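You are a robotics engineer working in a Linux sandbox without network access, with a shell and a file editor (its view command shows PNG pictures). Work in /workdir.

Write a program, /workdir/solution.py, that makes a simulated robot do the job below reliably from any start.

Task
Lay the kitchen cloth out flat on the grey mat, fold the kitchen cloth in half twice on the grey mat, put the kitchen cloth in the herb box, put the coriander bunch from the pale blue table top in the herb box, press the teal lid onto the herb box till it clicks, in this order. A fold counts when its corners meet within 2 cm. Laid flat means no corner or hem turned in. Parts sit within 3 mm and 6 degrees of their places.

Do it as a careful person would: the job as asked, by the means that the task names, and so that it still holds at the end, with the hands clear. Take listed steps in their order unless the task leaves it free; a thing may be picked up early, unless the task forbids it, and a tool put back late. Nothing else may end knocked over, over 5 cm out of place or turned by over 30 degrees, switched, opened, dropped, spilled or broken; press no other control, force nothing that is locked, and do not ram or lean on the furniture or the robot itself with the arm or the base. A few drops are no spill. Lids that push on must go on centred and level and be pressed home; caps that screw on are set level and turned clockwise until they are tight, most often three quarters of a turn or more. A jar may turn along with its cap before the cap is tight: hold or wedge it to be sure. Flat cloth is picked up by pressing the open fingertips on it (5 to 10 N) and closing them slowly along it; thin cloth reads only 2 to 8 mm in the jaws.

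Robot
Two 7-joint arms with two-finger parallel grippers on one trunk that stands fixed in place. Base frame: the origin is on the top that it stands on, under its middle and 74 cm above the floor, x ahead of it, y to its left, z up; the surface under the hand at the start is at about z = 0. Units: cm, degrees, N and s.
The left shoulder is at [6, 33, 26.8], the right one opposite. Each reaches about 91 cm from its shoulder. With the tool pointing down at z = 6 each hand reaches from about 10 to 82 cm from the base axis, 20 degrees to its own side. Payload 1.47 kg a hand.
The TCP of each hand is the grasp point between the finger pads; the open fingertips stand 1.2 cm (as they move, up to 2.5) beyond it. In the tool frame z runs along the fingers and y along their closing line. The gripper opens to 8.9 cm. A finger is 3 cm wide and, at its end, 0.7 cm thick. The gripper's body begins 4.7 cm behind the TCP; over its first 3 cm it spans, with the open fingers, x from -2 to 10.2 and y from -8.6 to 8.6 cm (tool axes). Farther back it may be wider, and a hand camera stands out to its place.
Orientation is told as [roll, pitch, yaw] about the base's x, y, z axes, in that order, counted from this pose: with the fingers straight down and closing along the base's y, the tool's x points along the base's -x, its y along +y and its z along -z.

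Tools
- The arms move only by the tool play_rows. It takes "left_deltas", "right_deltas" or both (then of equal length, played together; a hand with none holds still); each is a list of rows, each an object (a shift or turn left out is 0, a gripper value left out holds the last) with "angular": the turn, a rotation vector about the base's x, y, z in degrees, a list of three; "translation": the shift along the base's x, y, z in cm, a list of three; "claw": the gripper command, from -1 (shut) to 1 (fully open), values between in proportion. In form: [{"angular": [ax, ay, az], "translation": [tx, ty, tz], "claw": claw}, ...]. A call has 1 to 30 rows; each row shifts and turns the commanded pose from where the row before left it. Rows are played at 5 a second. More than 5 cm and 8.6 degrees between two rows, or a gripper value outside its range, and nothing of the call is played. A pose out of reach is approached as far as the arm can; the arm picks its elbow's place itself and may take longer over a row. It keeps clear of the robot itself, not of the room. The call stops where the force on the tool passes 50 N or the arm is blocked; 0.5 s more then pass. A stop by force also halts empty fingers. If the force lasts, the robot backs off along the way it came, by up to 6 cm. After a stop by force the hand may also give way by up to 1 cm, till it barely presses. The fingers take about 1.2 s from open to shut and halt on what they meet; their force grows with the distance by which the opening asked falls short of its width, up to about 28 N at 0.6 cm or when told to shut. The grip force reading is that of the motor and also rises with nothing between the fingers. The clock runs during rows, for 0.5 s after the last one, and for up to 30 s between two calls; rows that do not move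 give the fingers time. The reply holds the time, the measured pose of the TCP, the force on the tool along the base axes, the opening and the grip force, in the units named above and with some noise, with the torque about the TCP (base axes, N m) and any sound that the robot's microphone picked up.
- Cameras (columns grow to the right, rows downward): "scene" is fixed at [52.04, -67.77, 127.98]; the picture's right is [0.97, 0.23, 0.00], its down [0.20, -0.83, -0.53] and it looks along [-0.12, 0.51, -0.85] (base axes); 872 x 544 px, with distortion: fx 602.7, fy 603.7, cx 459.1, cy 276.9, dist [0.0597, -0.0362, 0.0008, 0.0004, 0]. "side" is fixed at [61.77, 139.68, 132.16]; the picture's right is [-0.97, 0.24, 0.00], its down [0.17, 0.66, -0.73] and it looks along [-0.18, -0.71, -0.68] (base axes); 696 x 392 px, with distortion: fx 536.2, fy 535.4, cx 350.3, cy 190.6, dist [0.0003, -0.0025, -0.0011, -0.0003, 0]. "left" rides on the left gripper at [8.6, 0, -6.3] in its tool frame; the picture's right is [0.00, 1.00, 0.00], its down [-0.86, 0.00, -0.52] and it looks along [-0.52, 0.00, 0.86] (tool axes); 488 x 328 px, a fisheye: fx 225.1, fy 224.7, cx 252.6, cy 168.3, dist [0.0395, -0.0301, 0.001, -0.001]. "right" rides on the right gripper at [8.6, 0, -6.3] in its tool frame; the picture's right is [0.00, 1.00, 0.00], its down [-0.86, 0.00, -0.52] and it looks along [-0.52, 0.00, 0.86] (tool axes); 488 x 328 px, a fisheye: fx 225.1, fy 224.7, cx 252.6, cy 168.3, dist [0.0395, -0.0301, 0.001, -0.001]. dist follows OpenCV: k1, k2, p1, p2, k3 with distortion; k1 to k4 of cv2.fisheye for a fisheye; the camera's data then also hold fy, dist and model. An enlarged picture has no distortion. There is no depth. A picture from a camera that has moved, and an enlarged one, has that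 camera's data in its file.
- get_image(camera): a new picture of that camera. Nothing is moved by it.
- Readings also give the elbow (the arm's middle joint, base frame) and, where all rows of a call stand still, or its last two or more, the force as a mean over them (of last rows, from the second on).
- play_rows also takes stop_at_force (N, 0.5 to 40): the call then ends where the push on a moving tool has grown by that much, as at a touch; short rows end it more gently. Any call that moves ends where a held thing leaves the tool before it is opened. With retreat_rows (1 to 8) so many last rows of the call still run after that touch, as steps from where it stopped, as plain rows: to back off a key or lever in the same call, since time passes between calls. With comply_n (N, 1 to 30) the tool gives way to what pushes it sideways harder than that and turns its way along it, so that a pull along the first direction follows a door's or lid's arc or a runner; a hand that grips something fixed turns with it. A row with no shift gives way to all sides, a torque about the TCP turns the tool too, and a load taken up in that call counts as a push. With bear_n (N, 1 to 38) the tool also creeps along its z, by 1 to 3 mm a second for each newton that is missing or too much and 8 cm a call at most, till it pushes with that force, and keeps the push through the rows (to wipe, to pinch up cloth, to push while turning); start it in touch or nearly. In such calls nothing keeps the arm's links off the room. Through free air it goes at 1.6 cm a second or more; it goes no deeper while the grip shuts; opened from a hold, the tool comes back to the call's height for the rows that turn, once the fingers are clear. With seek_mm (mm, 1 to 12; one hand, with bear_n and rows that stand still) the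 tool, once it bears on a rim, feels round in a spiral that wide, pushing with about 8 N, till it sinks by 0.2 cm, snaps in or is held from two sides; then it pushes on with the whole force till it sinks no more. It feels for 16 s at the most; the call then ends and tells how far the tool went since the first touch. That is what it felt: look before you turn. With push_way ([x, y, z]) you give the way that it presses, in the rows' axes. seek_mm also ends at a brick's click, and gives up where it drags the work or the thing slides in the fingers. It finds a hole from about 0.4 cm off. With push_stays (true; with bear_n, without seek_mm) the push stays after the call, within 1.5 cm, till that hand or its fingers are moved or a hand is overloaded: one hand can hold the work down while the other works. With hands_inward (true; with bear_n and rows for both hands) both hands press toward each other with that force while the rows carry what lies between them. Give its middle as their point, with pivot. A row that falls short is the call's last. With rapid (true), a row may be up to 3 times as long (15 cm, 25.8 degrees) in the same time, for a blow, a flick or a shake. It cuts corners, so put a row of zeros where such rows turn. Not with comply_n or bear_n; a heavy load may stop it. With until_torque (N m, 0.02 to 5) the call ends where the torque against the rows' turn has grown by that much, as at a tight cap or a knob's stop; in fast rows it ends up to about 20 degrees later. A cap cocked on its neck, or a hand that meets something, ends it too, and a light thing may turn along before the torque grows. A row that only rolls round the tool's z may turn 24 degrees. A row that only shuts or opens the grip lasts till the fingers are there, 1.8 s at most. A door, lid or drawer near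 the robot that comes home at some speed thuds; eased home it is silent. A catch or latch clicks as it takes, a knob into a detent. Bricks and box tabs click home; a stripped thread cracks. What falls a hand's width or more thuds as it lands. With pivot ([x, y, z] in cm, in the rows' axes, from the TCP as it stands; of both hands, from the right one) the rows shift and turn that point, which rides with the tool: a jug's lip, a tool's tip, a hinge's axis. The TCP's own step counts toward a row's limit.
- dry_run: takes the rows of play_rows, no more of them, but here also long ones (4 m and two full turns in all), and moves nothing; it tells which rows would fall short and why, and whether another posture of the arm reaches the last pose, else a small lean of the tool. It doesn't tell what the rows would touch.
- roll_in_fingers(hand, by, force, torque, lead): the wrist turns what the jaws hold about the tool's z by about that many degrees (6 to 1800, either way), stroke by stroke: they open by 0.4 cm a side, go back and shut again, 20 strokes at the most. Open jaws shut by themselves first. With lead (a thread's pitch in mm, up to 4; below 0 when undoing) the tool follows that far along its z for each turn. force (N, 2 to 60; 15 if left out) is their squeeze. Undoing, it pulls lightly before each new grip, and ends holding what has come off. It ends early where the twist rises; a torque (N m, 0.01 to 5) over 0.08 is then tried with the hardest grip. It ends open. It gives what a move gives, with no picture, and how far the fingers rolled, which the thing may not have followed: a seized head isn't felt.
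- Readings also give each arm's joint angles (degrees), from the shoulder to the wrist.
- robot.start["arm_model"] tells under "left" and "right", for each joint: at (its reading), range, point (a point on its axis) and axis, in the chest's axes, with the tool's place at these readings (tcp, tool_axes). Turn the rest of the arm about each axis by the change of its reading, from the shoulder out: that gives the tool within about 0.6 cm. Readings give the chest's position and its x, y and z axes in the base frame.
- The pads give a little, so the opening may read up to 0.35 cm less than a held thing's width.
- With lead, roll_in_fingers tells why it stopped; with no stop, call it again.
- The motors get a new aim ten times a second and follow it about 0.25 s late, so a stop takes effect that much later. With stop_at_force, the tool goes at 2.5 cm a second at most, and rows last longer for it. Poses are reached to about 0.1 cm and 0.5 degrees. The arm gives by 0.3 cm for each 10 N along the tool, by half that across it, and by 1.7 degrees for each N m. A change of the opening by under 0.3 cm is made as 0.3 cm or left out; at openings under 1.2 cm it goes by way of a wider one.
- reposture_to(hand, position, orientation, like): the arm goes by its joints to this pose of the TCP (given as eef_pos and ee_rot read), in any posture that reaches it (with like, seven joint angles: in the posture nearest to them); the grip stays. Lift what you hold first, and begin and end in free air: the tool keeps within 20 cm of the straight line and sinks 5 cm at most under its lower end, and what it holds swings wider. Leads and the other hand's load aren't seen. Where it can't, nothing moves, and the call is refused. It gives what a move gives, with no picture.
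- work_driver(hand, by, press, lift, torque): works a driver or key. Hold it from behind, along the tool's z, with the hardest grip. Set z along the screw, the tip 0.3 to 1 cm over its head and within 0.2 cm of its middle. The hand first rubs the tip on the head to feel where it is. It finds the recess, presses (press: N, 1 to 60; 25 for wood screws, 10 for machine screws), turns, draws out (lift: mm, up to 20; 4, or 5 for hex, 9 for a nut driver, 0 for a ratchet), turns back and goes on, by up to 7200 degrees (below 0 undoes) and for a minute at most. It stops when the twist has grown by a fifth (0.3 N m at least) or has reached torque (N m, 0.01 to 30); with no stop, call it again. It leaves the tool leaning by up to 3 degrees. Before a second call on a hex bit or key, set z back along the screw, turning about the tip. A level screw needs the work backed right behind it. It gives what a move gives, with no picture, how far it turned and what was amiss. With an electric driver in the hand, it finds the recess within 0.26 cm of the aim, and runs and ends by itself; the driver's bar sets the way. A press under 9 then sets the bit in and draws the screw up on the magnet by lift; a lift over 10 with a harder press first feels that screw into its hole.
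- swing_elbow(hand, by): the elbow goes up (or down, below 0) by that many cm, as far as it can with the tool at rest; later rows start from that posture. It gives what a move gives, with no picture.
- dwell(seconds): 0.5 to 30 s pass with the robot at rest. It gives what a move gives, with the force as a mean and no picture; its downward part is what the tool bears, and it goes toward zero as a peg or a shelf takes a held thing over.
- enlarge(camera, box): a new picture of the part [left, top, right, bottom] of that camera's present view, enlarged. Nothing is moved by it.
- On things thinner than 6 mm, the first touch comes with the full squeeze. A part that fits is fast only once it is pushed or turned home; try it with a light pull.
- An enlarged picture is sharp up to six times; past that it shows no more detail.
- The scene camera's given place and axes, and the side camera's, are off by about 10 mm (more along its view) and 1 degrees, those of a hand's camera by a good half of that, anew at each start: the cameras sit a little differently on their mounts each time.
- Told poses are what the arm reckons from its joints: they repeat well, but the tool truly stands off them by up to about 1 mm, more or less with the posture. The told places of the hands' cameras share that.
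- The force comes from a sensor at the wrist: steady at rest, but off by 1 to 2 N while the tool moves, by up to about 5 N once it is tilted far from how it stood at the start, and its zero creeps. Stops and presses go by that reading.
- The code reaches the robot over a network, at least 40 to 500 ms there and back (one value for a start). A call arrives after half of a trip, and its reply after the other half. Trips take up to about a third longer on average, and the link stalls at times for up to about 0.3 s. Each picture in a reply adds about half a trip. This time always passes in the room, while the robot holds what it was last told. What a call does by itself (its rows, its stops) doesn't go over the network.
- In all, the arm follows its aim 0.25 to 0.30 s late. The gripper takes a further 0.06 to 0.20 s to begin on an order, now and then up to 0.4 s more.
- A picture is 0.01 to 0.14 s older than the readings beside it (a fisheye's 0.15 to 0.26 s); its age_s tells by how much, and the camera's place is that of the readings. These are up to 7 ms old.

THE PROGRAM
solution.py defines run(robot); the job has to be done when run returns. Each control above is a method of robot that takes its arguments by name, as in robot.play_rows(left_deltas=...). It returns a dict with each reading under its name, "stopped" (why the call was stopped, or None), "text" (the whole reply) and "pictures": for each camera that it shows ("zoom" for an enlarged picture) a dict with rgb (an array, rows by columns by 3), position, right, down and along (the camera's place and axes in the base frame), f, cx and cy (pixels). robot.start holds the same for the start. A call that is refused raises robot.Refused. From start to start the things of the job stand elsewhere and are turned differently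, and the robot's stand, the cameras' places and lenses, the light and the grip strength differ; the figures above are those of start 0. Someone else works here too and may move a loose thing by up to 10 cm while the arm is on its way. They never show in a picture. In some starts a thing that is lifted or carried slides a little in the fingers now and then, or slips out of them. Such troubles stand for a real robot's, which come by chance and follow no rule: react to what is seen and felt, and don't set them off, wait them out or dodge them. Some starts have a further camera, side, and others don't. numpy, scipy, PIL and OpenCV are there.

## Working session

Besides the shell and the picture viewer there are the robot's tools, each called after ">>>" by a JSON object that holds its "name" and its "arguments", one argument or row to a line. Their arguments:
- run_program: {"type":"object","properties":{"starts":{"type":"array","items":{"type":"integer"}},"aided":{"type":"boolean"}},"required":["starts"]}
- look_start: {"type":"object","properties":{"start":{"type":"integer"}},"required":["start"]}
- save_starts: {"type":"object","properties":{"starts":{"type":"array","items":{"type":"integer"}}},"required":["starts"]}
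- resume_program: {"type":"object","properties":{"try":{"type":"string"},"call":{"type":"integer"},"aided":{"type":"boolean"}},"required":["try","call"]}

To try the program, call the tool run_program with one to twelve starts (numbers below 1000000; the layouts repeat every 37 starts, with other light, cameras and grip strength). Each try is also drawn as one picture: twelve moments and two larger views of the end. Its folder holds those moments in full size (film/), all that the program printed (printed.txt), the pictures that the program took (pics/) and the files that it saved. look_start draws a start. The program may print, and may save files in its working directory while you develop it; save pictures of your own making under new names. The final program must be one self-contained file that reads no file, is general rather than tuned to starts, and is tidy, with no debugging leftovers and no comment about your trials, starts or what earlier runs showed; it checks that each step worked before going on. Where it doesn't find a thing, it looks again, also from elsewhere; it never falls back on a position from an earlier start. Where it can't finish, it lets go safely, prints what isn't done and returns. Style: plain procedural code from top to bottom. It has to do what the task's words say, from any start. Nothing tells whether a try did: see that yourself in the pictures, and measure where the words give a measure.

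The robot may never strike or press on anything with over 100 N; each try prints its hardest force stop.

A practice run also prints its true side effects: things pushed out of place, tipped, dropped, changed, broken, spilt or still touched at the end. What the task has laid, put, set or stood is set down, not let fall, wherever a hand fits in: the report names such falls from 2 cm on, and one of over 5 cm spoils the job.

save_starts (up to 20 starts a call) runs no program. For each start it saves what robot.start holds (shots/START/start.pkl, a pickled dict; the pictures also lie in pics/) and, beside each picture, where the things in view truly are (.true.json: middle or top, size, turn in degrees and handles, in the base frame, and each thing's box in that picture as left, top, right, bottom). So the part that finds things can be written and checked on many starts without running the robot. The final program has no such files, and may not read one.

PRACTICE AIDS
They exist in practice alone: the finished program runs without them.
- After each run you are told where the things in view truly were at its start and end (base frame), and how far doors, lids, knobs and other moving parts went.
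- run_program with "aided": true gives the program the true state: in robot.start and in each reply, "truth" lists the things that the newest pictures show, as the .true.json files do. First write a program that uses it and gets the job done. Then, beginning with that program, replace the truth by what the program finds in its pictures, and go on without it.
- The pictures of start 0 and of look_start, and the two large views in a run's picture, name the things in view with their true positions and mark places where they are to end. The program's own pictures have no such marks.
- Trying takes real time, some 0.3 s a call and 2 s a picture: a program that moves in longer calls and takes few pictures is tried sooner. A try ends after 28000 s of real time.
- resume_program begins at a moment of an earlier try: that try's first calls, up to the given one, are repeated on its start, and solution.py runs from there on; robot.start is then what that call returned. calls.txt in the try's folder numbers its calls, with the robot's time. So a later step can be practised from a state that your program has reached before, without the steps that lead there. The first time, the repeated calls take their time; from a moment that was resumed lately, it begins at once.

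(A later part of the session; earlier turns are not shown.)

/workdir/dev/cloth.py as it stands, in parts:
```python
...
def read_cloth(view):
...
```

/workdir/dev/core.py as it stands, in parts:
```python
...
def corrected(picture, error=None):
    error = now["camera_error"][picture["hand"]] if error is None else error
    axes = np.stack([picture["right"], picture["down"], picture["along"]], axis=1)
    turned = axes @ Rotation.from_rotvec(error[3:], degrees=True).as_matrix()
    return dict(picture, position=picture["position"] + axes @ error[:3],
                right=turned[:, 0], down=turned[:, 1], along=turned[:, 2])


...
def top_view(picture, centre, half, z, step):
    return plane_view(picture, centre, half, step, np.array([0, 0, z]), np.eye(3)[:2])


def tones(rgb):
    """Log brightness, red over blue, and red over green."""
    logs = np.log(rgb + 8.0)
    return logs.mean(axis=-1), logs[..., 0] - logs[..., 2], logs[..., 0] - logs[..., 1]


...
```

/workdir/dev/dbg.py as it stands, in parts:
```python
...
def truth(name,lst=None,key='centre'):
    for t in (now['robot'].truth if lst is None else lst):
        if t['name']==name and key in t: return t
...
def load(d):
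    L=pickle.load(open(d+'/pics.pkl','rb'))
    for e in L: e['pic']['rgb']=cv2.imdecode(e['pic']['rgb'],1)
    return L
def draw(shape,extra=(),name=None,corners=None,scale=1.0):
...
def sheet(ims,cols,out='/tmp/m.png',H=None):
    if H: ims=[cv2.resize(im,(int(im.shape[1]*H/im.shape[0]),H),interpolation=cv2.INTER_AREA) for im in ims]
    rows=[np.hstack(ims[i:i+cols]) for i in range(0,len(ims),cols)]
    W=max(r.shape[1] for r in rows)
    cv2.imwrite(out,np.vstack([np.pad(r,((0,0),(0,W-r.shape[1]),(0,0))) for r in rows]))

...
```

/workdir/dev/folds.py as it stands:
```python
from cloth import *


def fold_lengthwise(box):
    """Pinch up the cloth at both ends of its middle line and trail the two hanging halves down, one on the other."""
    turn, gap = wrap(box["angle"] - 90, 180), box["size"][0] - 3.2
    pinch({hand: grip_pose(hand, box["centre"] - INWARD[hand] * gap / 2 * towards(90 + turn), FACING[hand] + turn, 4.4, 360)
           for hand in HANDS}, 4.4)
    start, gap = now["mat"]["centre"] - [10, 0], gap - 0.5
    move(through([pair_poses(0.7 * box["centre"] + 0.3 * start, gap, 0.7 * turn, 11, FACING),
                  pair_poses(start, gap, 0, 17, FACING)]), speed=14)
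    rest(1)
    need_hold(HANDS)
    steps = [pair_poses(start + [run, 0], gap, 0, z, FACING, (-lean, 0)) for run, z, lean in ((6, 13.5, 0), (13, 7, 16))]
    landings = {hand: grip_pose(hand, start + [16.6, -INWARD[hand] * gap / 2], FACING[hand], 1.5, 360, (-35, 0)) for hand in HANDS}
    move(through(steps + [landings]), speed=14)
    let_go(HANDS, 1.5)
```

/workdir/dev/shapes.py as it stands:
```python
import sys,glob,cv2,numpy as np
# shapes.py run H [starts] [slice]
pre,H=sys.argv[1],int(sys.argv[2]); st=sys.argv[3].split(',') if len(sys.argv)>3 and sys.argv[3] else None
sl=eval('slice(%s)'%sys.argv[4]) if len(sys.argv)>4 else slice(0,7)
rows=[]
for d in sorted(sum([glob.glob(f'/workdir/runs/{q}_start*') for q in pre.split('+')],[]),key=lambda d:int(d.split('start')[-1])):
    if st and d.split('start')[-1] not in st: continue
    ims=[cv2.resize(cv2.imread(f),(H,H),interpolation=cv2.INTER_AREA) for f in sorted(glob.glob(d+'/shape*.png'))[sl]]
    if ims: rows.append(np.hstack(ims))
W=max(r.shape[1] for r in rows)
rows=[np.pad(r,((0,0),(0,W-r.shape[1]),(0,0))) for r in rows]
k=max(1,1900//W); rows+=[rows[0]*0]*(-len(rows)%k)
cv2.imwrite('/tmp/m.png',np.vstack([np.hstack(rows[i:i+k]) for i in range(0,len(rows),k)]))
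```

>>> {"name": "run_program", "arguments": {
  "starts": [0,6,9,15,16,19,28,10],
  "aided": true
}}

```text
start 0: the program ran to its end; ended at 714 s after 288 calls; force stops 8, the hardest at 54 N; side effects: none; picture: runs/095_start0/film.png
truly, at the start (base frame, cm): kitchen cloth middle [22.4, 43.4, 2.2], its own corners [[18.7, 34.4, 0.1], [26.0, 35.6, 0.1], [20.3, 49.4, 0.1], [11.0, 45.9, 0.1]], 24% lying open; grey mat top [36.4, 8.0, 0.3], turned -90.0 degrees; herb box top [46.2, -27.1, 0.4], turned -82.0 degrees; coriander bunch middle [10.9, -16.0, 1.7], turned -116.0 degrees; herb box middle [46.2, -27.1, 3.5], turned -82.0 degrees; herb box lid middle [55.4, 43.7, 1.8], turned 127.0 degrees; rack post middle [40.4, -45.0, 10.1], turned -90.0 degrees; rack post middle [34.4, -45.0, 10.1], turned -90.0 degrees; rack post middle [28.4, -45.0, 10.1], turned -90.0 degrees
truly, at the end (base frame, cm): kitchen cloth middle [49.6, 19.1, 3.3], its own corners [[34.8, 18.5, 1.2], [54.5, 29.6, 0.9], [58.8, 23.7, 0.7], [52.7, 9.1, 0.8]], 42% lying open; grey mat top [36.4, 8.0, 0.3], turned -90.0 degrees; herb box top [55.8, 14.9, 0.7], turned -66.0 degrees; coriander bunch middle [10.9, -16.0, 1.7], turned -116.0 degrees; herb box middle [55.9, 14.9, 3.8], turned -66.0 degrees; herb box lid middle [55.4, 43.7, 1.8], turned 127.0 degrees; rack post middle [34.4, -45.0, 10.1], turned -90.0 degrees; rack post middle [40.4, -45.0, 10.1], turned -90.0 degrees; rack post middle [28.4, -45.0, 10.1], turned -90.0 degrees; rack post middle [22.4, -45.0, 10.1], turned -90.0 degrees; post holder middle [31.4, -45.0, 1.8], turned -90.0 degrees; yellow basket middle [33.4, -59.5, 3.1], turned 0.0 degrees
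[0.24] p 0.76 tip0 e1.4 dz0.0 r L30 w0.25 tip2 e1.3 dz0.0 l L34 w0.21 apex e0.0 lay25 c0.2 p 0.25 gap25.1 [0.6] p 0.32 tip2 e1.4 dz0.0 r L38 w0.21 tip0 e1.3 dz0.0 l L35 w0.21 apex e2.5 lay32 c0.2 p 3.4 gap21.6 TROUBLE(stopped in row 16 (right hand): the force on the tool passed) [0.43] TROUBLE(stopped in row 8 (left hand): the force on the tool passed i) [0.44] TROUBLE(stopped in row 8 (left hand): the force on the tool passed i) [0.44] TROUBLE(stopped in row 3 (left hand): the force on the tool passed i) [0.43] TROUBLE(stopped in row 8 (left hand): the force on the tool passed i) [0.43] TROUBLE(stopped in row 8 (left hand): the force on the tool passed i) [0.43] p 3.0 TROUBLE(no tip of the hanging cloth is to be seen) [0.42] p 0.4 TROUBLE(no tip of the hanging cloth is to be seen) [0.28] p 1.01 TROUBLE(no tip of the hanging cloth is to be seen) [0.31] p 0.51 TROUBLE(no tip of the hanging cloth is to be seen) [0.34] TROUBLE(stopped in row 9 (left hand): the force on the tool passed i) [0.36] TROUBLE(stopped in row 3 (left hand): the force on the tool passed i) [0.37] p 3.44 TROUBLE(stopped in row 4 (left hand): the held thing left the tool; ) EXC Trouble('the cloth does not come to lie flat') t 713.8 calls 288

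start 6: the program ran to its end; ended at 342 s after 148 calls; force stops 0; side effects: none; picture: runs/095_start6/film.png
truly, at the start (base frame, cm): kitchen cloth middle [22.2, 53.1, 2.0], its own corners [[15.8, 45.2, 0.4], [24.5, 43.8, 0.1], [25.4, 60.9, 0.1], [12.0, 54.1, 0.1]], 25% lying open; grey mat top [36.4, 18.0, 0.3], turned -90.0 degrees; herb box top [50.8, -15.8, 0.4], turned 44.0 degrees; coriander bunch middle [16.1, -19.7, 1.7], turned 36.0 degrees; herb box middle [50.8, -15.8, 3.5], turned 44.0 degrees; herb box lid middle [52.7, 57.0, 1.8], turned 134.0 degrees; rack post middle [40.4, -35.0, 10.1], turned -90.0 degrees; rack post middle [34.4, -35.0, 10.1], turned -90.0 degrees
truly, at the end (base frame, cm): kitchen cloth middle [37.7, 18.1, 0.6], its own corners [[31.8, 34.1, 0.4], [32.1, 33.9, 0.4], [32.4, 1.7, 0.4], [31.8, 2.1, 0.8]], 51% lying open; grey mat top [36.4, 18.0, 0.3], turned -90.0 degrees; herb box top [50.8, -15.8, 0.4], turned 44.0 degrees; coriander bunch middle [16.1, -19.7, 1.7], turned 36.0 degrees; herb box middle [50.8, -15.8, 3.5], turned 44.0 degrees; herb box lid middle [52.7, 57.0, 1.8], turned 134.0 degrees; rack post middle [34.4, -35.0, 10.1], turned -90.0 degrees; rack post middle [40.4, -35.0, 10.1], turned -90.0 degrees; rack post middle [28.4, -35.0, 10.1], turned -90.0 degrees; rack post middle [22.4, -35.0, 10.1], turned -90.0 degrees; post holder middle [31.4, -35.0, 1.8], turned -90.0 degrees; yellow basket middle [33.4, -49.5, 3.1], turned 0.0 degrees
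[0.25] p 0.83 TROUBLE(no tip of the hanging cloth is to be seen) [0.22] p 1.24 tip0 e1.5 dz0.0 r L27 w0.15 tip2 e0.6 dz0.0 l L35 w0.20 apex e0.1 lay25 c0.4 p 0.41 gap26.3 [0.9] lay32 c1.2 p 0.27 0.27 gap17.0 [0.92] lay25 c1.2 p 0.24 0.27 gap24.4 [0.95] pull0 0.5 sh1.6 g2.5 [0.96] pull1 0.5 sh2.1 g1.4 [1.0] FLAT@137 sh0.1 [0.5, 0.0, 0.2, 0.4] [41.3, 41.2] p 0.27 0.27 [0.51] STRIP [[-0.3, 0.2, 0.0], [-0.6, 0.4, 0.4]] [32.9, 13.1] 1.8 t 341.9 calls 148

start 9: the program ran to its end; ended at 1502 s after 669 calls; force stops 0; side effects: none; picture: runs/095_start9/film.png
truly, at the start (base frame, cm): kitchen cloth middle [25.0, 53.6, 1.9], its own corners [[19.8, 44.8, 0.2], [29.0, 45.3, 0.1], [27.1, 59.6, 0.1], [12.7, 56.3, 1.7]], 26% lying open; grey mat top [36.4, 18.0, 0.3], turned -90.0 degrees; herb box top [46.3, -16.2, 0.4], turned 164.0 degrees; coriander bunch middle [25.2, -6.4, 1.7], turned 72.0 degrees; herb box middle [46.3, -16.2, 3.5], turned 164.0 degrees; herb box lid middle [58.2, 55.1, 1.8], turned 113.0 degrees; rack post middle [40.4, -35.0, 10.1], turned -90.0 degrees; rack post middle [34.4, -35.0, 10.1], turned -90.0 degrees
truly, at the end (base frame, cm): kitchen cloth middle [31.4, 11.6, 0.8], its own corners [[44.6, -4.9, 1.1], [21.7, 2.0, 1.4], [28.9, 32.9, 0.4], [28.3, 10.4, 0.4]], 48% lying open; grey mat top [36.4, 18.0, 0.3], turned -90.0 degrees; herb box top [46.7, -17.3, 0.4], turned 170.0 degrees; coriander bunch middle [23.9, -10.3, 1.7], turned 84.0 degrees; herb box middle [46.7, -17.3, 3.5], turned 170.0 degrees; herb box lid middle [58.2, 55.1, 1.8], turned 113.0 degrees; rack post middle [22.4, -35.0, 10.1], turned -90.0 degrees; rack post middle [28.4, -35.0, 10.1], turned -90.0 degrees; rack post middle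 [34.4, -35.0, 10.1], turned -90.0 degrees; post holder middle [31.4, -35.0, 1.8], turned -90.0 degrees; rack post middle [40.4, -35.0, 10.1], turned -90.0 degrees
[0.26] p 0.82 tip1 e1.9 dz0.0 r L32 w0.23 tip3 e0.7 dz0.0 l L35 w0.20 apex e0.4 lay32 cinf TROUBLE(the arms are in each other's way) [0.56] lay25 c0.4 p 0.23 0.76 gap24.5 [0.66] p 0.23 tip0 e7.3 dz7.6 r L33 w0.00 tip1 e1.3 dz0.0 r L38 w0.20 tip3 e0.6 dz0.0 l L34 w0.33 apex e0.5 lay25 c0.4 p 0.33 gap26.2 [0.49] p 0.4 tip3 e0.9 dz0.0 r L38 w0.20 tip1 e0.8 dz0.0 l L36 w0.20 apex e0.5 lay32 cinf p 0.33 gap19.4 [0.85] p 0.26 tip1 e1.4 dz0.0 r L38 w0.17 tip3 e0.8 dz0.0 l L37 w0.23 apex e0.4 lay25 c0.4 p 0.26 gap24.9 [0.51] p 0.33 tip3 e4.1 dz0.0 r L26 w0.26 TROUBLE(no tip of the hanging cloth is to be seen) [0.29] p 0.33 tip0 e1.1 dz0.0 r L29 w0.20 tip2 e0.6 dz0.0 l L33 w0.17 TROUBLE(no corner of the cloth lies bare) [0.57] p 0.33 tip0 e1.2 dz0.0 r L36 w0.20 TROUBLE(no tip of the hanging cloth is to be seen) [0.23] p 0.4 tip2 e5.4 dz0.0 r L37 w0.13 tip0 e0.4 dz0.0 l L34 w0.23 apex e0.5 lay32 cinf TROUBLE(the arms are in each other's way) [0.48] p 0.4 tip2 e2.5 dz0.0 r L35 w0.23 tip0 e1.6 dz0.0 l L32 w0.23 tip2 e0.6 dz0.0 r L32 w0.00 tip2 e0.4 dz0.0 r L32 w0.23 tip0 e0.8 dz0.0 l L37 w0.20 TROUBLE(stopped in row 8 (right hand): the held thing left the tool;) [0.4] lay25 c0.2 p 0.63 0.36 gap22.6 [0.44] p 0.96 tip2 e0.7 dz0.0 r L39 w0.26 tip0 e0.8 dz0.0 l L35 w0.33 apex e0.3 lay25 c0.4 p 0.33 gap25.2 [0.42] TROUBLE(the cloth is not in the fingers) [0.43] p 0.33 tip0 e1.9 dz0.0 r L37 w0.00 tip0 e0.3 dz0.0 r L38 w0.33 tip2 e1.1 dz0.0 l L38 w0.23 apex e0.3 lay25 c0.4 p 0.4 gap25.2 EXC Trouble('the cloth does not come to lie flat') t 1501.6 calls 669

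start 15: the program ran to its end; ended at 265 s after 114 calls; force stops 0; side effects: none; picture: runs/095_start15/film.png
truly, at the start (base frame, cm): kitchen cloth middle [26.5, 73.0, 2.0], its own corners [[24.8, 63.5, 0.1], [32.1, 67.5, 0.1], [25.7, 79.1, 2.8], [14.5, 72.5, 0.1]], 27% lying open; grey mat top [36.4, 38.0, 0.3], turned -90.0 degrees; herb box top [47.8, 2.5, 0.4], turned 92.0 degrees; coriander bunch middle [18.7, 14.0, 1.7], turned 65.0 degrees; herb box middle [47.8, 2.5, 3.5], turned 92.0 degrees; herb box lid middle [56.7, 67.4, 1.8], turned 150.0 degrees; rack post middle [40.4, -15.0, 10.1], turned -90.0 degrees; rack post middle [34.4, -15.0, 10.1], turned -90.0 degrees; rack post middle [28.4, -15.0, 10.1], turned -90.0 degrees; rack post middle [22.4, -15.0, 10.1], turned -90.0 degrees; post holder middle [31.4, -15.0, 1.8], turned -90.0 degrees; yellow basket middle [33.4, -29.5, 3.1], turned 0.0 degrees
truly, at the end (base frame, cm): kitchen cloth middle [38.1, 37.9, 0.8], its own corners [[32.3, 22.3, 1.4], [32.5, 22.0, 1.1], [34.5, 54.2, 0.8], [31.6, 53.8, 0.4]], 49% lying open; grey mat top [36.4, 38.0, 0.3], turned -90.0 degrees; herb box top [47.8, 2.5, 0.4], turned 92.0 degrees; coriander bunch middle [17.7, 12.0, 1.7], turned 68.0 degrees; herb box middle [47.8, 2.5, 3.5], turned 92.0 degrees; herb box lid middle [56.7, 67.4, 1.8], turned 150.0 degrees; rack post middle [34.4, -15.0, 10.1], turned -90.0 degrees; rack post middle [40.4, -15.0, 10.1], turned -90.0 degrees; rack post middle [28.4, -15.0, 10.1], turned -90.0 degrees; rack post middle [22.4, -15.0, 10.1], turned -90.0 degrees; post holder middle [31.4, -15.0, 1.8], turned -90.0 degrees; yellow basket middle [33.4, -29.5, 3.1], turned 0.0 degrees
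[0.27] p 0.81 tip0 e0.5 dz0.0 r L25 w0.29 tip2 e1.5 dz0.0 l L33 w0.20 apex e0.2 lay32 c3.2 p 0.23 gap20.6 [0.91] lay25 c3.1 p 0.29 0.23 gap23.9 [0.94] pull0 0.5 sh-2.0 g1.5 [0.97] pull0 0.5 sh0.0 g1.3 [0.98] FLAT@103 sh0.8 [0.4, 0.4, 0.2, 0.3] [40.3, 41.3] p 0.75 0.23 [0.49] STRIP [[-0.2, 0.3, 0.3], [-2.9, -0.4, -0.4]] [32.7, 12.9] 2.3 t 264.6 calls 114

start 16: the program ran to its end; ended at 549 s after 222 calls; force stops 1, the hardest at 50 N; side effects: none; picture: runs/095_start16/film.png
truly, at the start (base frame, cm): kitchen cloth middle [23.9, 46.5, 2.0], its own corners [[23.9, 36.9, 0.3], [31.3, 41.9, 0.1], [23.3, 55.9, 0.1], [15.0, 42.9, 0.1]], 25% lying open; grey mat top [31.4, 13.0, 0.3], turned -90.0 degrees; herb box top [39.2, -21.9, 0.4], turned -77.0 degrees; coriander bunch middle [13.1, -15.1, 1.7], turned 88.0 degrees; herb box middle [39.2, -21.9, 3.5], turned -77.0 degrees; herb box lid middle [53.2, 44.6, 1.8], turned 29.0 degrees; rack post middle [35.4, -40.0, 10.1], turned -90.0 degrees; rack post middle [29.4, -40.0, 10.1], turned -90.0 degrees
truly, at the end (base frame, cm): kitchen cloth middle [39.7, 16.2, 1.0], its own corners [[44.2, -2.7, 0.5], [29.6, 8.2, 1.1], [45.3, 35.6, 1.2], [30.1, 22.1, 1.1]], 48% lying open; grey mat top [31.4, 13.0, 0.3], turned -90.0 degrees; herb box top [39.2, -21.9, 0.4], turned -77.0 degrees; coriander bunch middle [13.1, -15.1, 1.7], turned 88.0 degrees; herb box middle [39.2, -21.9, 3.5], turned -77.0 degrees; herb box lid middle [53.2, 44.6, 1.8], turned 29.0 degrees
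[0.25] p 0.8 tip0 e0.3 dz0.0 r L25 w1.08 tip2 e2.0 dz0.0 l L41 w0.20 TROUBLE(stopped in row 7 (right hand): the held thing left the tool;) [0.27] p 0.41 tip2 e0.8 dz0.0 r L37 w0.20 tip0 e0.9 dz0.0 l L34 w0.24 apex e0.2 lay25 c0.8 p 0.28 gap25.3 [0.55] p 0.32 tip0 e0.6 dz0.0 r L39 w0.24 TROUBLE(no tip of the hanging cloth is to be seen) [0.18] p 1.04 TROUBLE(no tip of the hanging cloth is to be seen) [0.15] p 1.27 tip0 e0.7 dz0.0 r L31 w0.28 tip2 e0.6 dz0.0 l L34 w0.20 apex e0.6 lay32 cinf p 0.32 TROUBLE(the arms are in each other's way) EXC Trouble("the arms are in each other's way") t 549.3 calls 222

start 19: the program ran to its end; ended at 1089 s after 447 calls; force stops 0; side effects: none; picture: runs/095_start19/film.png
truly, at the start (base frame, cm): kitchen cloth middle [29.2, 33.0, 2.1], its own corners [[23.4, 24.8, 0.1], [32.8, 23.0, 0.1], [30.0, 40.4, 0.1], [19.6, 43.3, 1.2]], 30% lying open; grey mat top [36.4, -2.0, 0.3], turned -90.0 degrees; herb box top [43.3, -36.5, 0.4], turned -83.0 degrees; coriander bunch middle [16.4, -20.6, 1.7], turned 89.0 degrees; herb box middle [43.3, -36.5, 3.5], turned -83.0 degrees; herb box lid middle [54.3, 32.2, 1.8], turned -179.0 degrees; rack post middle [40.4, -55.0, 10.1], turned -90.0 degrees; rack post middle [34.4, -55.0, 10.1], turned -90.0 degrees; rack post middle [28.4, -55.0, 10.1], turned -90.0 degrees; rack post middle [22.4, -55.0, 10.1], turned -90.0 degrees
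truly, at the end (base frame, cm): kitchen cloth middle [44.4, 1.6, 0.8], its own corners [[47.1, -17.8, 0.5], [35.1, -6.9, 1.7], [48.1, 20.6, 0.8], [35.4, 9.2, 0.4]], 51% lying open; grey mat top [36.4, -2.0, 0.3], turned -90.0 degrees; herb box top [43.3, -36.5, 0.4], turned -83.0 degrees; coriander bunch middle [16.2, -20.6, 1.7], turned 94.0 degrees; herb box middle [43.3, -36.5, 3.5], turned -83.0 degrees; herb box lid middle [54.3, 32.2, 1.8], turned -179.0 degrees
[0.3] p 0.78 tip3 e1.1 dz0.0 r L31 w0.19 tip1 e0.4 dz0.0 l L35 w0.19 apex e0.3 lay32 c0.3 p 0.37 gap19.5 [0.91] lay25 c0.6 p 0.43 0.28 gap23.9 [0.92] lay25 c0.0 p 0.93 0.28 gap26.2 [0.82] lay25 c0.0 p 0.59 0.31 gap23.9 [0.81] lay25 c0.0 p 0.59 0.28 gap23.9 [0.78] p 0.25 tip0 e5.2 dz0.0 r L35 w0.00 tip0 e3.8 dz0.0 r L35 w0.28 tip3 e10.6 dz3.0 l L32 w0.31 tip0 e5.6 dz1.6 r L28 w0.28 tip3 e10.4 dz0.0 l L27 w1.15 tip3 e10.4 dz0.0 l L27 w1.15 tip1 e0.1 dz0.0 r L33 w0.19 apex e0.1 lay25 c0.3 p 0.4 gap26.1 [0.55] p 0.28 tip2 e1.6 dz0.0 r L38 w0.19 tip0 e1.2 dz0.0 l L34 w0.00 tip0 e0.5 dz0.0 l L33 w0.00 tip0 e0.5 dz0.0 l L33 w0.15 apex e0.1 lay25 c0.2 p 0.31 gap28.0 [0.91] lay32 c0.9 p 0.28 0.37 gap18.2 [0.95] lay25 c0.6 p 0.28 0.31 gap24.6 [0.96] lay32 c0.9 p 0.31 0.31 gap16.8 [0.96] lay25 c0.5 p 0.37 0.28 gap23.3 [0.93] p 0.28 tip0 e2.3 dz0.0 r L38 w0.19 tip2 e0.9 dz0.0 l L33 w0.28 apex e0.2 lay32 cinf p 0.37 TROUBLE(the arms are in each other's way) EXC Trouble("the arms are in each other's way") t 1088.7 calls 447

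start 28: the program ran to its end; ended at 813 s after 320 calls; force stops 0; side effects: hb cloth is still touched; picture: runs/095_start28/film.png
truly, at the start (base frame, cm): kitchen cloth middle [28.6, 59.3, 1.9], its own corners [[24.2, 50.6, 1.0], [31.8, 51.8, 0.1], [31.6, 67.6, 0.3], [18.4, 69.5, 1.4]], 25% lying open; grey mat top [36.4, 28.0, 0.3], turned -90.0 degrees; herb box top [46.8, -7.1, 0.4], turned -160.0 degrees; coriander bunch middle [25.7, -8.5, 1.7], turned 117.0 degrees; herb box middle [46.8, -7.1, 3.5], turned -160.0 degrees; herb box lid middle [56.0, 64.6, 1.8], turned 32.0 degrees; rack post middle [40.4, -25.0, 10.1], turned -90.0 degrees; rack post middle [34.4, -25.0, 10.1], turned -90.0 degrees; rack post middle [28.4, -25.0, 10.1], turned -90.0 degrees; rack post middle [22.4, -25.0, 10.1], turned -90.0 degrees
truly, at the end (base frame, cm): kitchen cloth middle [59.4, 24.9, 21.6], its own corners [[58.3, 39.5, 31.9], [59.5, 19.3, 29.5], [55.3, 10.0, 9.6], [60.3, 33.0, 5.0]], 13% lying open; grey mat top [36.4, 28.0, 0.3], turned -90.0 degrees; herb box top [46.8, -7.1, 0.4], turned -160.0 degrees; coriander bunch middle [25.7, -8.5, 1.7], turned 117.0 degrees; herb box middle [46.8, -7.1, 3.5], turned -160.0 degrees; herb box lid middle [56.0, 64.6, 1.8], turned 32.0 degrees
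[0.25] p 0.68 tip3 e1.8 dz0.0 r L27 w0.00 tip3 e0.6 dz0.0 r L27 w0.16 tip1 e0.4 dz0.0 l L38 w0.16 apex e0.1 lay32 c1.5 p 0.32 gap23.0 [0.9] lay32 c1.2 p 0.36 0.32 gap17.2 [0.85] p 0.24 tip1 e2.6 dz0.0 r L36 w0.00 tip1 e1.0 dz0.0 r L38 w0.20 tip3 e0.6 dz0.0 l L36 w0.16 apex e0.0 lay32 c1.6 p 0.28 gap21.2 [0.94] p 0.36 tip3 e3.1 dz0.0 r L41 w0.00 tip3 e1.0 dz0.0 r L38 w0.16 tip1 e0.5 dz0.0 l L35 w0.20 apex e0.2 lay25 c0.4 p 0.64 gap27.9 [0.92] lay25 c0.1 p 0.28 0.28 gap25.1 [0.94] p 0.36 tip2 e1.8 dz0.0 r L37 w0.20 tip0 e1.1 dz0.0 l L31 w0.24 tip2 e5.2 dz0.0 r L34 w0.20 apex e0.2 lay32 cinf p 0.28 gap18.1 TROUBLE(the arms are in each other's way) EXC Trouble("the arms are in each other's way") t 812.9 calls 320

start 10: the program ran to its end; ended at 536 s after 259 calls; force stops 2, the hardest at 50 N; side effects: none; picture: runs/095_start10/film.png
truly, at the start (base frame, cm): kitchen cloth middle [27.5, 38.2, 2.0], its own corners [[24.8, 29.2, 0.1], [31.1, 31.6, 0.1], [28.6, 46.5, 0.3], [15.5, 43.3, 1.2]], 25% lying open; grey mat top [36.4, 8.0, 0.3], turned -90.0 degrees; herb box top [40.7, -25.7, 0.4], turned -113.0 degrees; coriander bunch middle [10.7, -10.0, 1.7], turned -85.0 degrees; herb box middle [40.7, -25.7, 3.5], turned -113.0 degrees; herb box lid middle [51.4, 44.2, 1.8], turned 75.0 degrees
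truly, at the end (base frame, cm): kitchen cloth middle [37.5, 8.3, 0.7], its own corners [[32.3, 24.9, 0.9], [31.8, 24.0, 0.8], [31.7, -8.0, 2.6], [33.4, -6.7, 0.4]], 50% lying open; grey mat top [36.4, 8.0, 0.3], turned -90.0 degrees; herb box top [40.7, -25.7, 0.4], turned -113.0 degrees; coriander bunch middle [10.7, -10.0, 1.7], turned -85.0 degrees; herb box middle [40.7, -25.7, 3.5], turned -113.0 degrees; herb box lid middle [51.4, 44.2, 1.8], turned 75.0 degrees; rack post middle [34.4, -45.0, 10.1], turned -90.0 degrees; rack post middle [40.4, -45.0, 10.1], turned -90.0 degrees; rack post middle [28.4, -45.0, 10.1], turned -90.0 degrees; rack post middle [22.4, -45.0, 10.1], turned -90.0 degrees; post holder middle [31.4, -45.0, 1.8], turned -90.0 degrees; yellow basket middle [33.4, -59.5, 3.1], turned 0.0 degrees
[0.25] p 0.71 tip3 e8.4 dz0.0 r L30 w0.00 tip3 e0.6 dz0.0 r L26 w0.43 tip0 e8.2 dz0.0 l L28 w0.00 tip0 e5.6 dz0.0 l L27 w0.37 tip3 e4.5 dz0.0 r L26 w0.28 tip1 e9.4 dz0.0 l L27 w0.00 tip1 e0.2 dz0.0 l L26 w0.00 tip1 e9.4 dz0.0 l L26 w0.00 TROUBLE(the cloth does not come to hang from one corner) [0.26] p 0.28 tip3 e4.8 dz7.8 r L34 w0.28 tip0 e0.4 dz0.0 l L28 w0.19 tip2 e2.0 dz0.0 r L37 w0.19 apex e0.4 lay32 cinf TROUBLE(the cloth is not in the fingers) [0.6] lay25 c0.2 p 0.31 1.05 gap24.0 [0.93] lay25 c0.0 p 0.25 0.28 gap24.1 [0.98] FLAT@248 sh-1.8 [0.4, 0.1, 0.0, 0.1] [41.7, 40.1] p 0.25 0.25 [0.5] STRIP [[0.5, 0.9, 0.1], [1.7, 1.3, -2.2]] [32.6, 12.9] 2.6 t 536.3 calls 259
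```

```bash
cd /workdir; python3 dev/shapes.py 095 190
```

```text
(no output)
```

```bash
cd /workdir; cat dev/shapes.py; python3 dev/shapes.py 095 250 0,16,19,28 0,7
```

```text
import sys,glob,cv2,numpy as np
# shapes.py run H [starts] [slice]
pre,H=sys.argv[1],int(sys.argv[2]); st=sys.argv[3].split(',') if len(sys.argv)>3 and sys.argv[3] else None
sl=eval('slice(%s)'%sys.argv[4]) if len(sys.argv)>4 else slice(0,7)
rows=[]
for d in sorted(sum([glob.glob(f'/workdir/runs/{q}_start*') for q in pre.split('+')],[]),key=lambda d:int(d.split('start')[-1])):
    if st and d.split('start')[-1] not in st: continue
    ims=[cv2.resize(cv2.imread(f),(H,H),interpolation=cv2.INTER_AREA) for f in sorted(glob.glob(d+'/shape*.png'))[sl]]
    if ims: rows.append(np.hstack(ims))
W=max(r.shape[1] for r in rows)
rows=[np.pad(r,((0,0),(0,W-r.shape[1]),(0,0))) for r in rows]
k=max(1,1900//W); rows+=[rows[0]*0]*(-len(rows)%k)
cv2.imwrite('/tmp/m.png',np.vstack([np.hstack(rows[i:i+k]) for i in range(0,len(rows),k)]))
```

View /tmp/m.png

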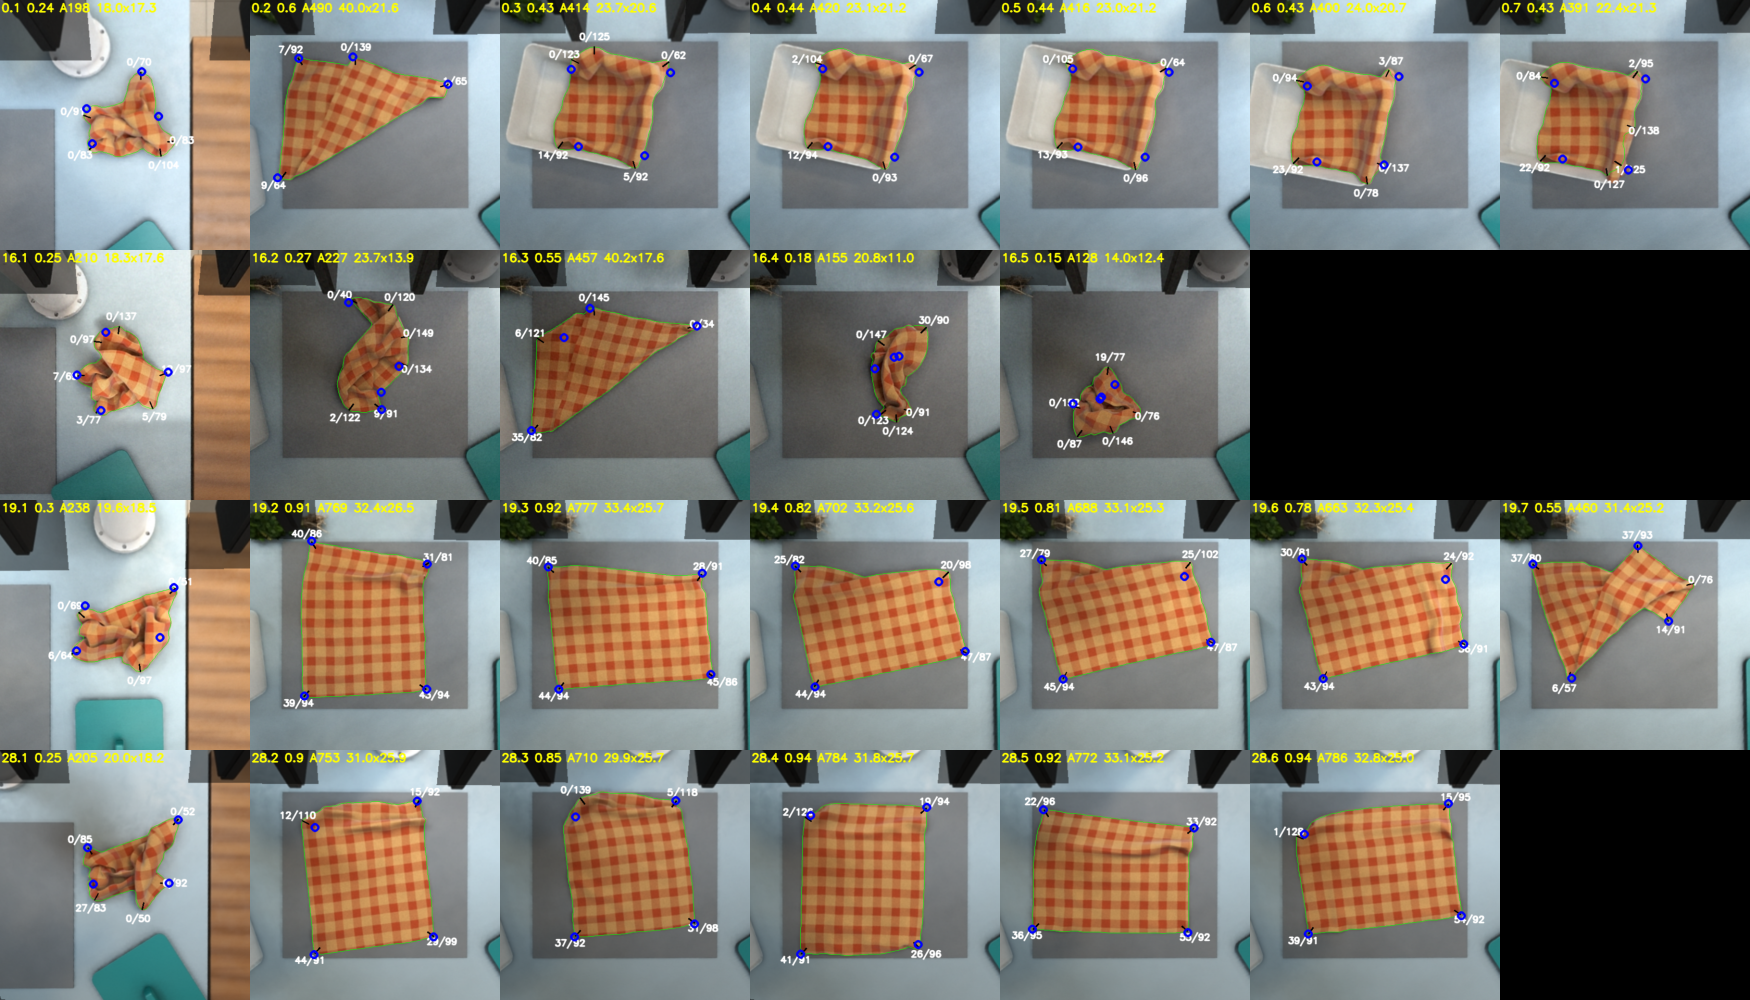

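```bash
cd /workdir; cat > dev/tri.py <<'E'
import sys; sys.path.insert(0,'/workdir/dev')
from drive import *
import glob
M=pickle.load(open('/workdir/dev/mats.pkl','rb'))
def tris(runs):
    for d in sorted(sum([glob.glob(f'/workdir/runs/{q}_start*') for q in runs],[])):
        L=load(d); s=int(d.split('start')[-1]); m=np.array(M[s%37]); 
        for k,e in enumerate(L):
            if e['tag']=='tri' and e['camera']=='right' and L[k-1]['tag']!='tri':
                now['camera_error']=e['err']; p=corrected(dict(e['pic'],hand='right'))
                yield s,e['n'],m,p,truth('kitchen cloth',e['truth'] or [])
if __name__=='__main__':
    ims=[]
    for s,n,m,p,T in tris(sys.argv[1].split('+')):
        sh=read_cloth(top_view(p,m+[2,2],19,0.9,0.12))
        if sh: ims.append(draw(sh,(),'%d.%d'%(s,n),T and T['own_corners']))
    print(len(ims)); sheet(ims[:21],7,H=260)
E
python3 dev/tri.py 095; grep -n "NOTE p 3.4" -B28 -A12 runs/095_start0/log.txt | grep -v "^.*cloth \[" | cut -c1-150 | tail -36; ls -la --time-style=full-iso runs/09[0-3]*/calls.txt | cut -c40-
```

```text
23
359-     l n16 [25.7, 19.0, 4.2] [1, -1, 90] F[-0.1, -1.0, 0.5] w0.15 q[-109, 25, 134, 172, -35, 33, -31] e54.91
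360-     r n16 [27.0, -1.9, 5.6] [1, 0, -46] F[0.2, -0.5, 3.2] w3.36 q[2, 2, 54, 149, -4, 30, -74] e56.0
--
965-275 play_rows w1997 t666.5 
966-     r n2 [36.0, -27.9, 33.0] [0, 0, 180] F[-0.3, 0.1, 1.2] w8.83 q[-14, -36, 17, 130, 10, 84, -1] e53.5
967-     stops so far: 8, the hardest at 54 N
969-276 play_rows w1999 t668.9 
970-     l n8 [29.7, 8.1, 29.6] [0, 15, 180] F[-0.6, -0.7, 0.1] w8.87 q[-33, -77, 49, 135, 50, 92, 1] e36.9
971-     r n8 [36.0, -27.9, 33.0] [0, 0, 180] F[-0.5, 0.1, 1.1] w8.83 q[-14, -36, 17, 131, 10, 84, -1] e53.41
972-     stops so far: 8, the hardest at 54 N
974-277 enlarge w2001 left hangr
975-SEEN 14 area 341 [17.8, 17.9] gaps [3.8, 1.1, 0.1, 2.1] bulge 3.6 [47.2, 19.9] 179.5 sh0.4 (0.37, 8.4, [[35.1, 20.6, 0.4], [53.4, 27.7, 0.5], [55.
976-NOTE [0.37]
977-278 play_rows w2005 t672.3 
978-     l n9 [57.0, 27.3, 6.0] [1, 0, -158] F[-0.5, -1.3, 4.4] w5.36 q[-110, -59, 103, 113, 65, 68, -12] e40.8
979-     stops so far: 8, the hardest at 54 N
981-279 play_rows w2008 t673.7 
982-     l n3 [57.3, 27.5, 3.2] [1, 1, -158] F[-2.9, 1.9, 22.3] w5.47 q[-111, -61, 107, 114, 69, 64, -14] e39.7
983-     stops so far: 8, the hardest at 54 N
985-280 play_rows w2011 t674.8 bear_n=10
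986-     l n2 [57.2, 27.4, 3.3] [0, 1, -158] F[2.2, 2.1, 12.3] w5.53 q[-111, -61, 106, 114, 68, 64, -13] e39.61
987-     stops so far: 8, the hardest at 54 N
989-281 play_rows w2086 t700.7 bear_n=10
990-     l n6 [57.1, 27.1, 3.8] [0, 1, -158] F[0.4, -1.4, 9.8] w3.44 q[-110, -61, 106, 114, 68, 65, -13] e39.92
991-     stops so far: 8, the hardest at 54 N
993:NOTE p 3.44
994-282 play_rows w2091 t702.1 
995-     l n9 [56.3, 26.9, 17.6] [0, 0, -158] F[-0.8, 0.1, 0.0] w3.04 q[-104, -52, 90, 109, 53, 78, -7] e44.69
996-     STOP stopped in row 4 (left hand): the held thing left the tool; the commanded pose is now the measured one
997-     stops so far: 8, the hardest at 54 N | stopped in row 4 (left hand): the held thing left the tool; the commanded pose is now the measured one
999-NOTE TROUBLE(stopped in row 4 (left hand): the held thing left the tool; )
1000-283 play_rows w2094 t703.0 
1001-     r n1 [36.0, -28.0, 33.0] [0, 0, 180] F[-0.4, 0.1, 0.7] w8.83 q[-14, -36, 17, 131, 10, 84, -1] e53.41
1002-     stops so far: 8, the hardest at 54 N
1004-284 play_rows w2095 t704.2 
1005-     r n2 [36.0, -28.1, 41.0] [0, 0, 180] F[-0.2, 0.2, 0.7] w8.83 q[-14, -33, 15, 115, 8, 96, 0] e54.19
1 00:00:00.000000000 +0000 runs/090_start2/calls.txt
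1 00:00:00.000000000 +0000 runs/091_start2/calls.txt
1 00:00:00.000000000 +0000 runs/092_start2/calls.txt
1 00:00:00.000000000 +0000 runs/093_start2/calls.txt
```

View /tmp/m.png

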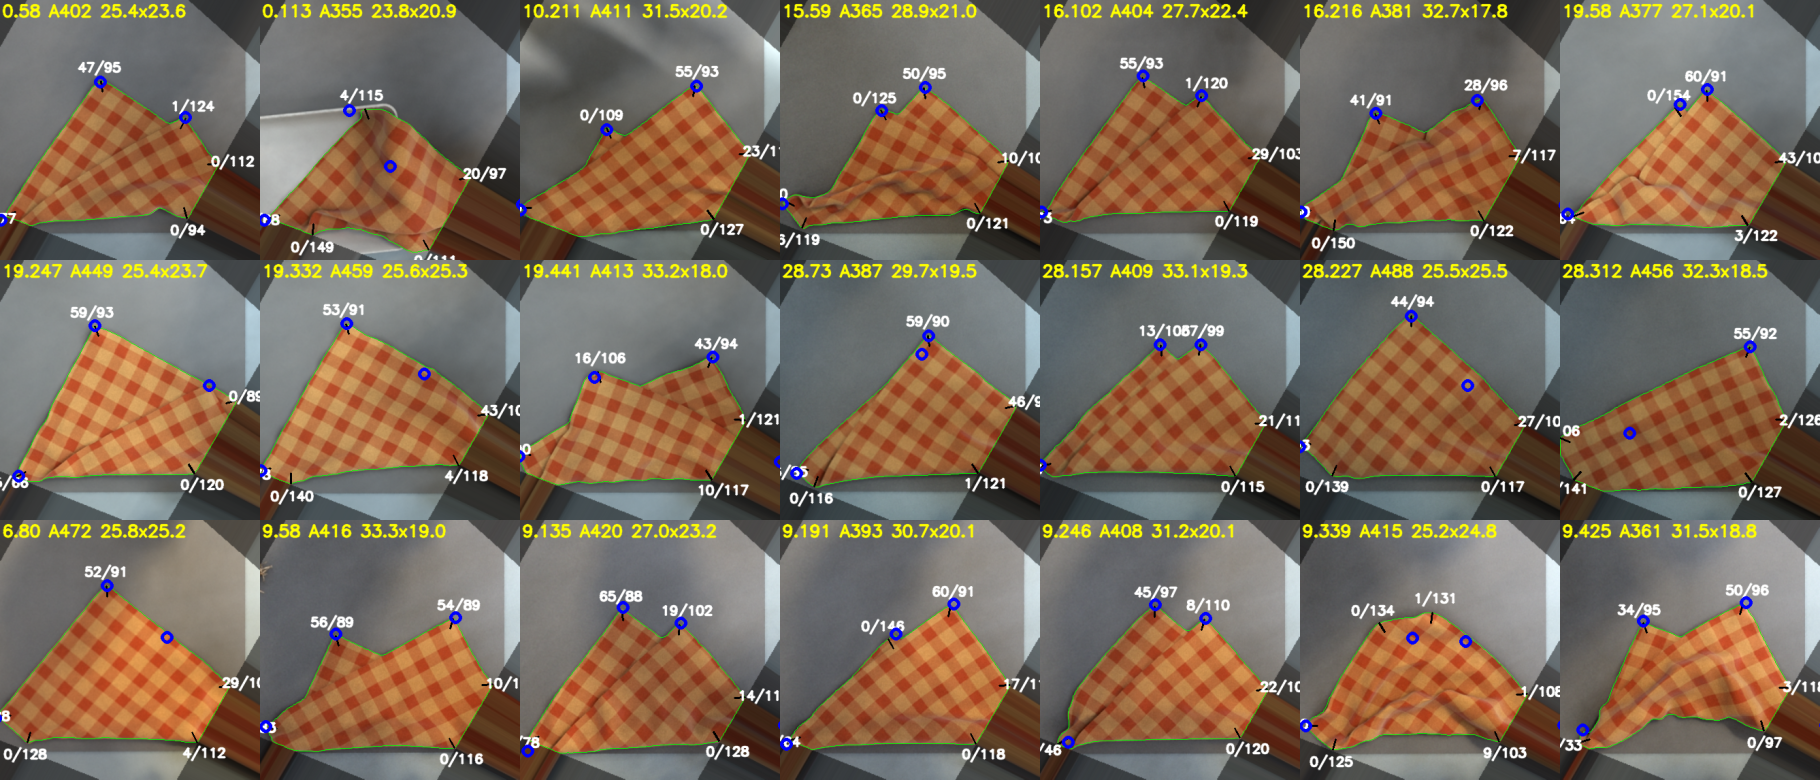

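```bash
cd /workdir; grep -n "NOTE" runs/095_start0/log.txt | sed -n 1,16p | cut -c1-60 | tr '\n' ' '; python3 - <<'E'
import sys; sys.path.insert(0,'/workdir/dev')
from drive import *
L=load('runs/095_start0')
for e in L[:32]:
    b=truth('herb box',e['truth'] or [])
    print(e['n'],e['tag'],b and b['centre'],end='; ')
L=load('runs/095_start6'); e=[e for e in L if e['n']==137][0]; now['camera_error']=e['err']; p=corrected(dict(e['pic'],hand='left'))
v=top_view(p,[36.4,18],19,0.5,0.05); red=tones(v['rgb'])[2]
cv2.imwrite('/tmp/m.png',np.hstack([v['rgb'][:,:,::-1],np.repeat(np.clip(red*250,0,255)[...,None],3,2)]).astype(np.uint8))
E
```

```text
45:NOTE [0.24] 58:NOTE p 0.76 82:NOTE tip0 e1.4 dz0.0 96:NOTE r L30 w0.25 128:NOTE tip2 e1.3 dz0.0 142:NOTE l L34 w0.21 162:NOTE apex e0.0 163:NOTE lay25 c0.2 176:NOTE p 0.25 189:NOTE gap25.1 214:NOTE [0.6] 227:NOTE p 0.32 251:NOTE tip2 e1.4 dz0.0 265:NOTE r L38 w0.21 300:NOTE tip0 e1.3 dz0.0 314:NOTE l L35 w0.21 3  [46.2, -27.1, 3.5]; 4  [46.2, -27.1, 3.5]; 6  [46.2, -27.1, 3.5]; 8  [46.2, -27.1, 3.5]; 10  [46.2, -27.1, 3.5]; 12  [46.2, -27.1, 3.5]; 14  [46.2, -27.1, 3.5]; 16  [46.2, -27.1, 3.5]; 18  [46.2, -27.1, 3.5]; 26 hangr [46.2, -27.1, 3.5]; 29 hangr [46.2, -27.1, 3.5]; 32 hangr [46.2, -27.1, 3.5]; 42 hangl [46.2, -27.1, 3.5]; 45 hangl [46.2, -27.1, 3.5]; 48 hangl [46.2, -27.1, 3.5]; 58 tri [46.2, -27.1, 3.5]; 72 tri [46.2, -27.1, 3.5]; 80 hangr [46.2, -27.1, 3.5]; 83 hangr [46.2, -27.1, 3.5]; 86 hangr [46.2, -27.1, 3.5]; 97 hangl [34.5, 0.8, 3.8]; 100 hangl [34.5, 0.8, 3.8]; 103 hangl [34.5, 0.8, 3.8]; 113 tri [44.7, -1.3, 3.8]; 124 tri [33.2, 0.3, 3.8]; 133 tri [33.3, 0.3, 3.8]; 142 tri [33.3, 0.3, 3.8]; 152 tri [36.3, -2.8, 3.8]; 161 tri [35.7, -3.6, 3.8]; 170 tri [35.9, -3.6, 3.8]; 178 hangr [34.3, -8.5, 3.8]; 181 hangr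 [34.3, -8.5, 3.8]; 
```

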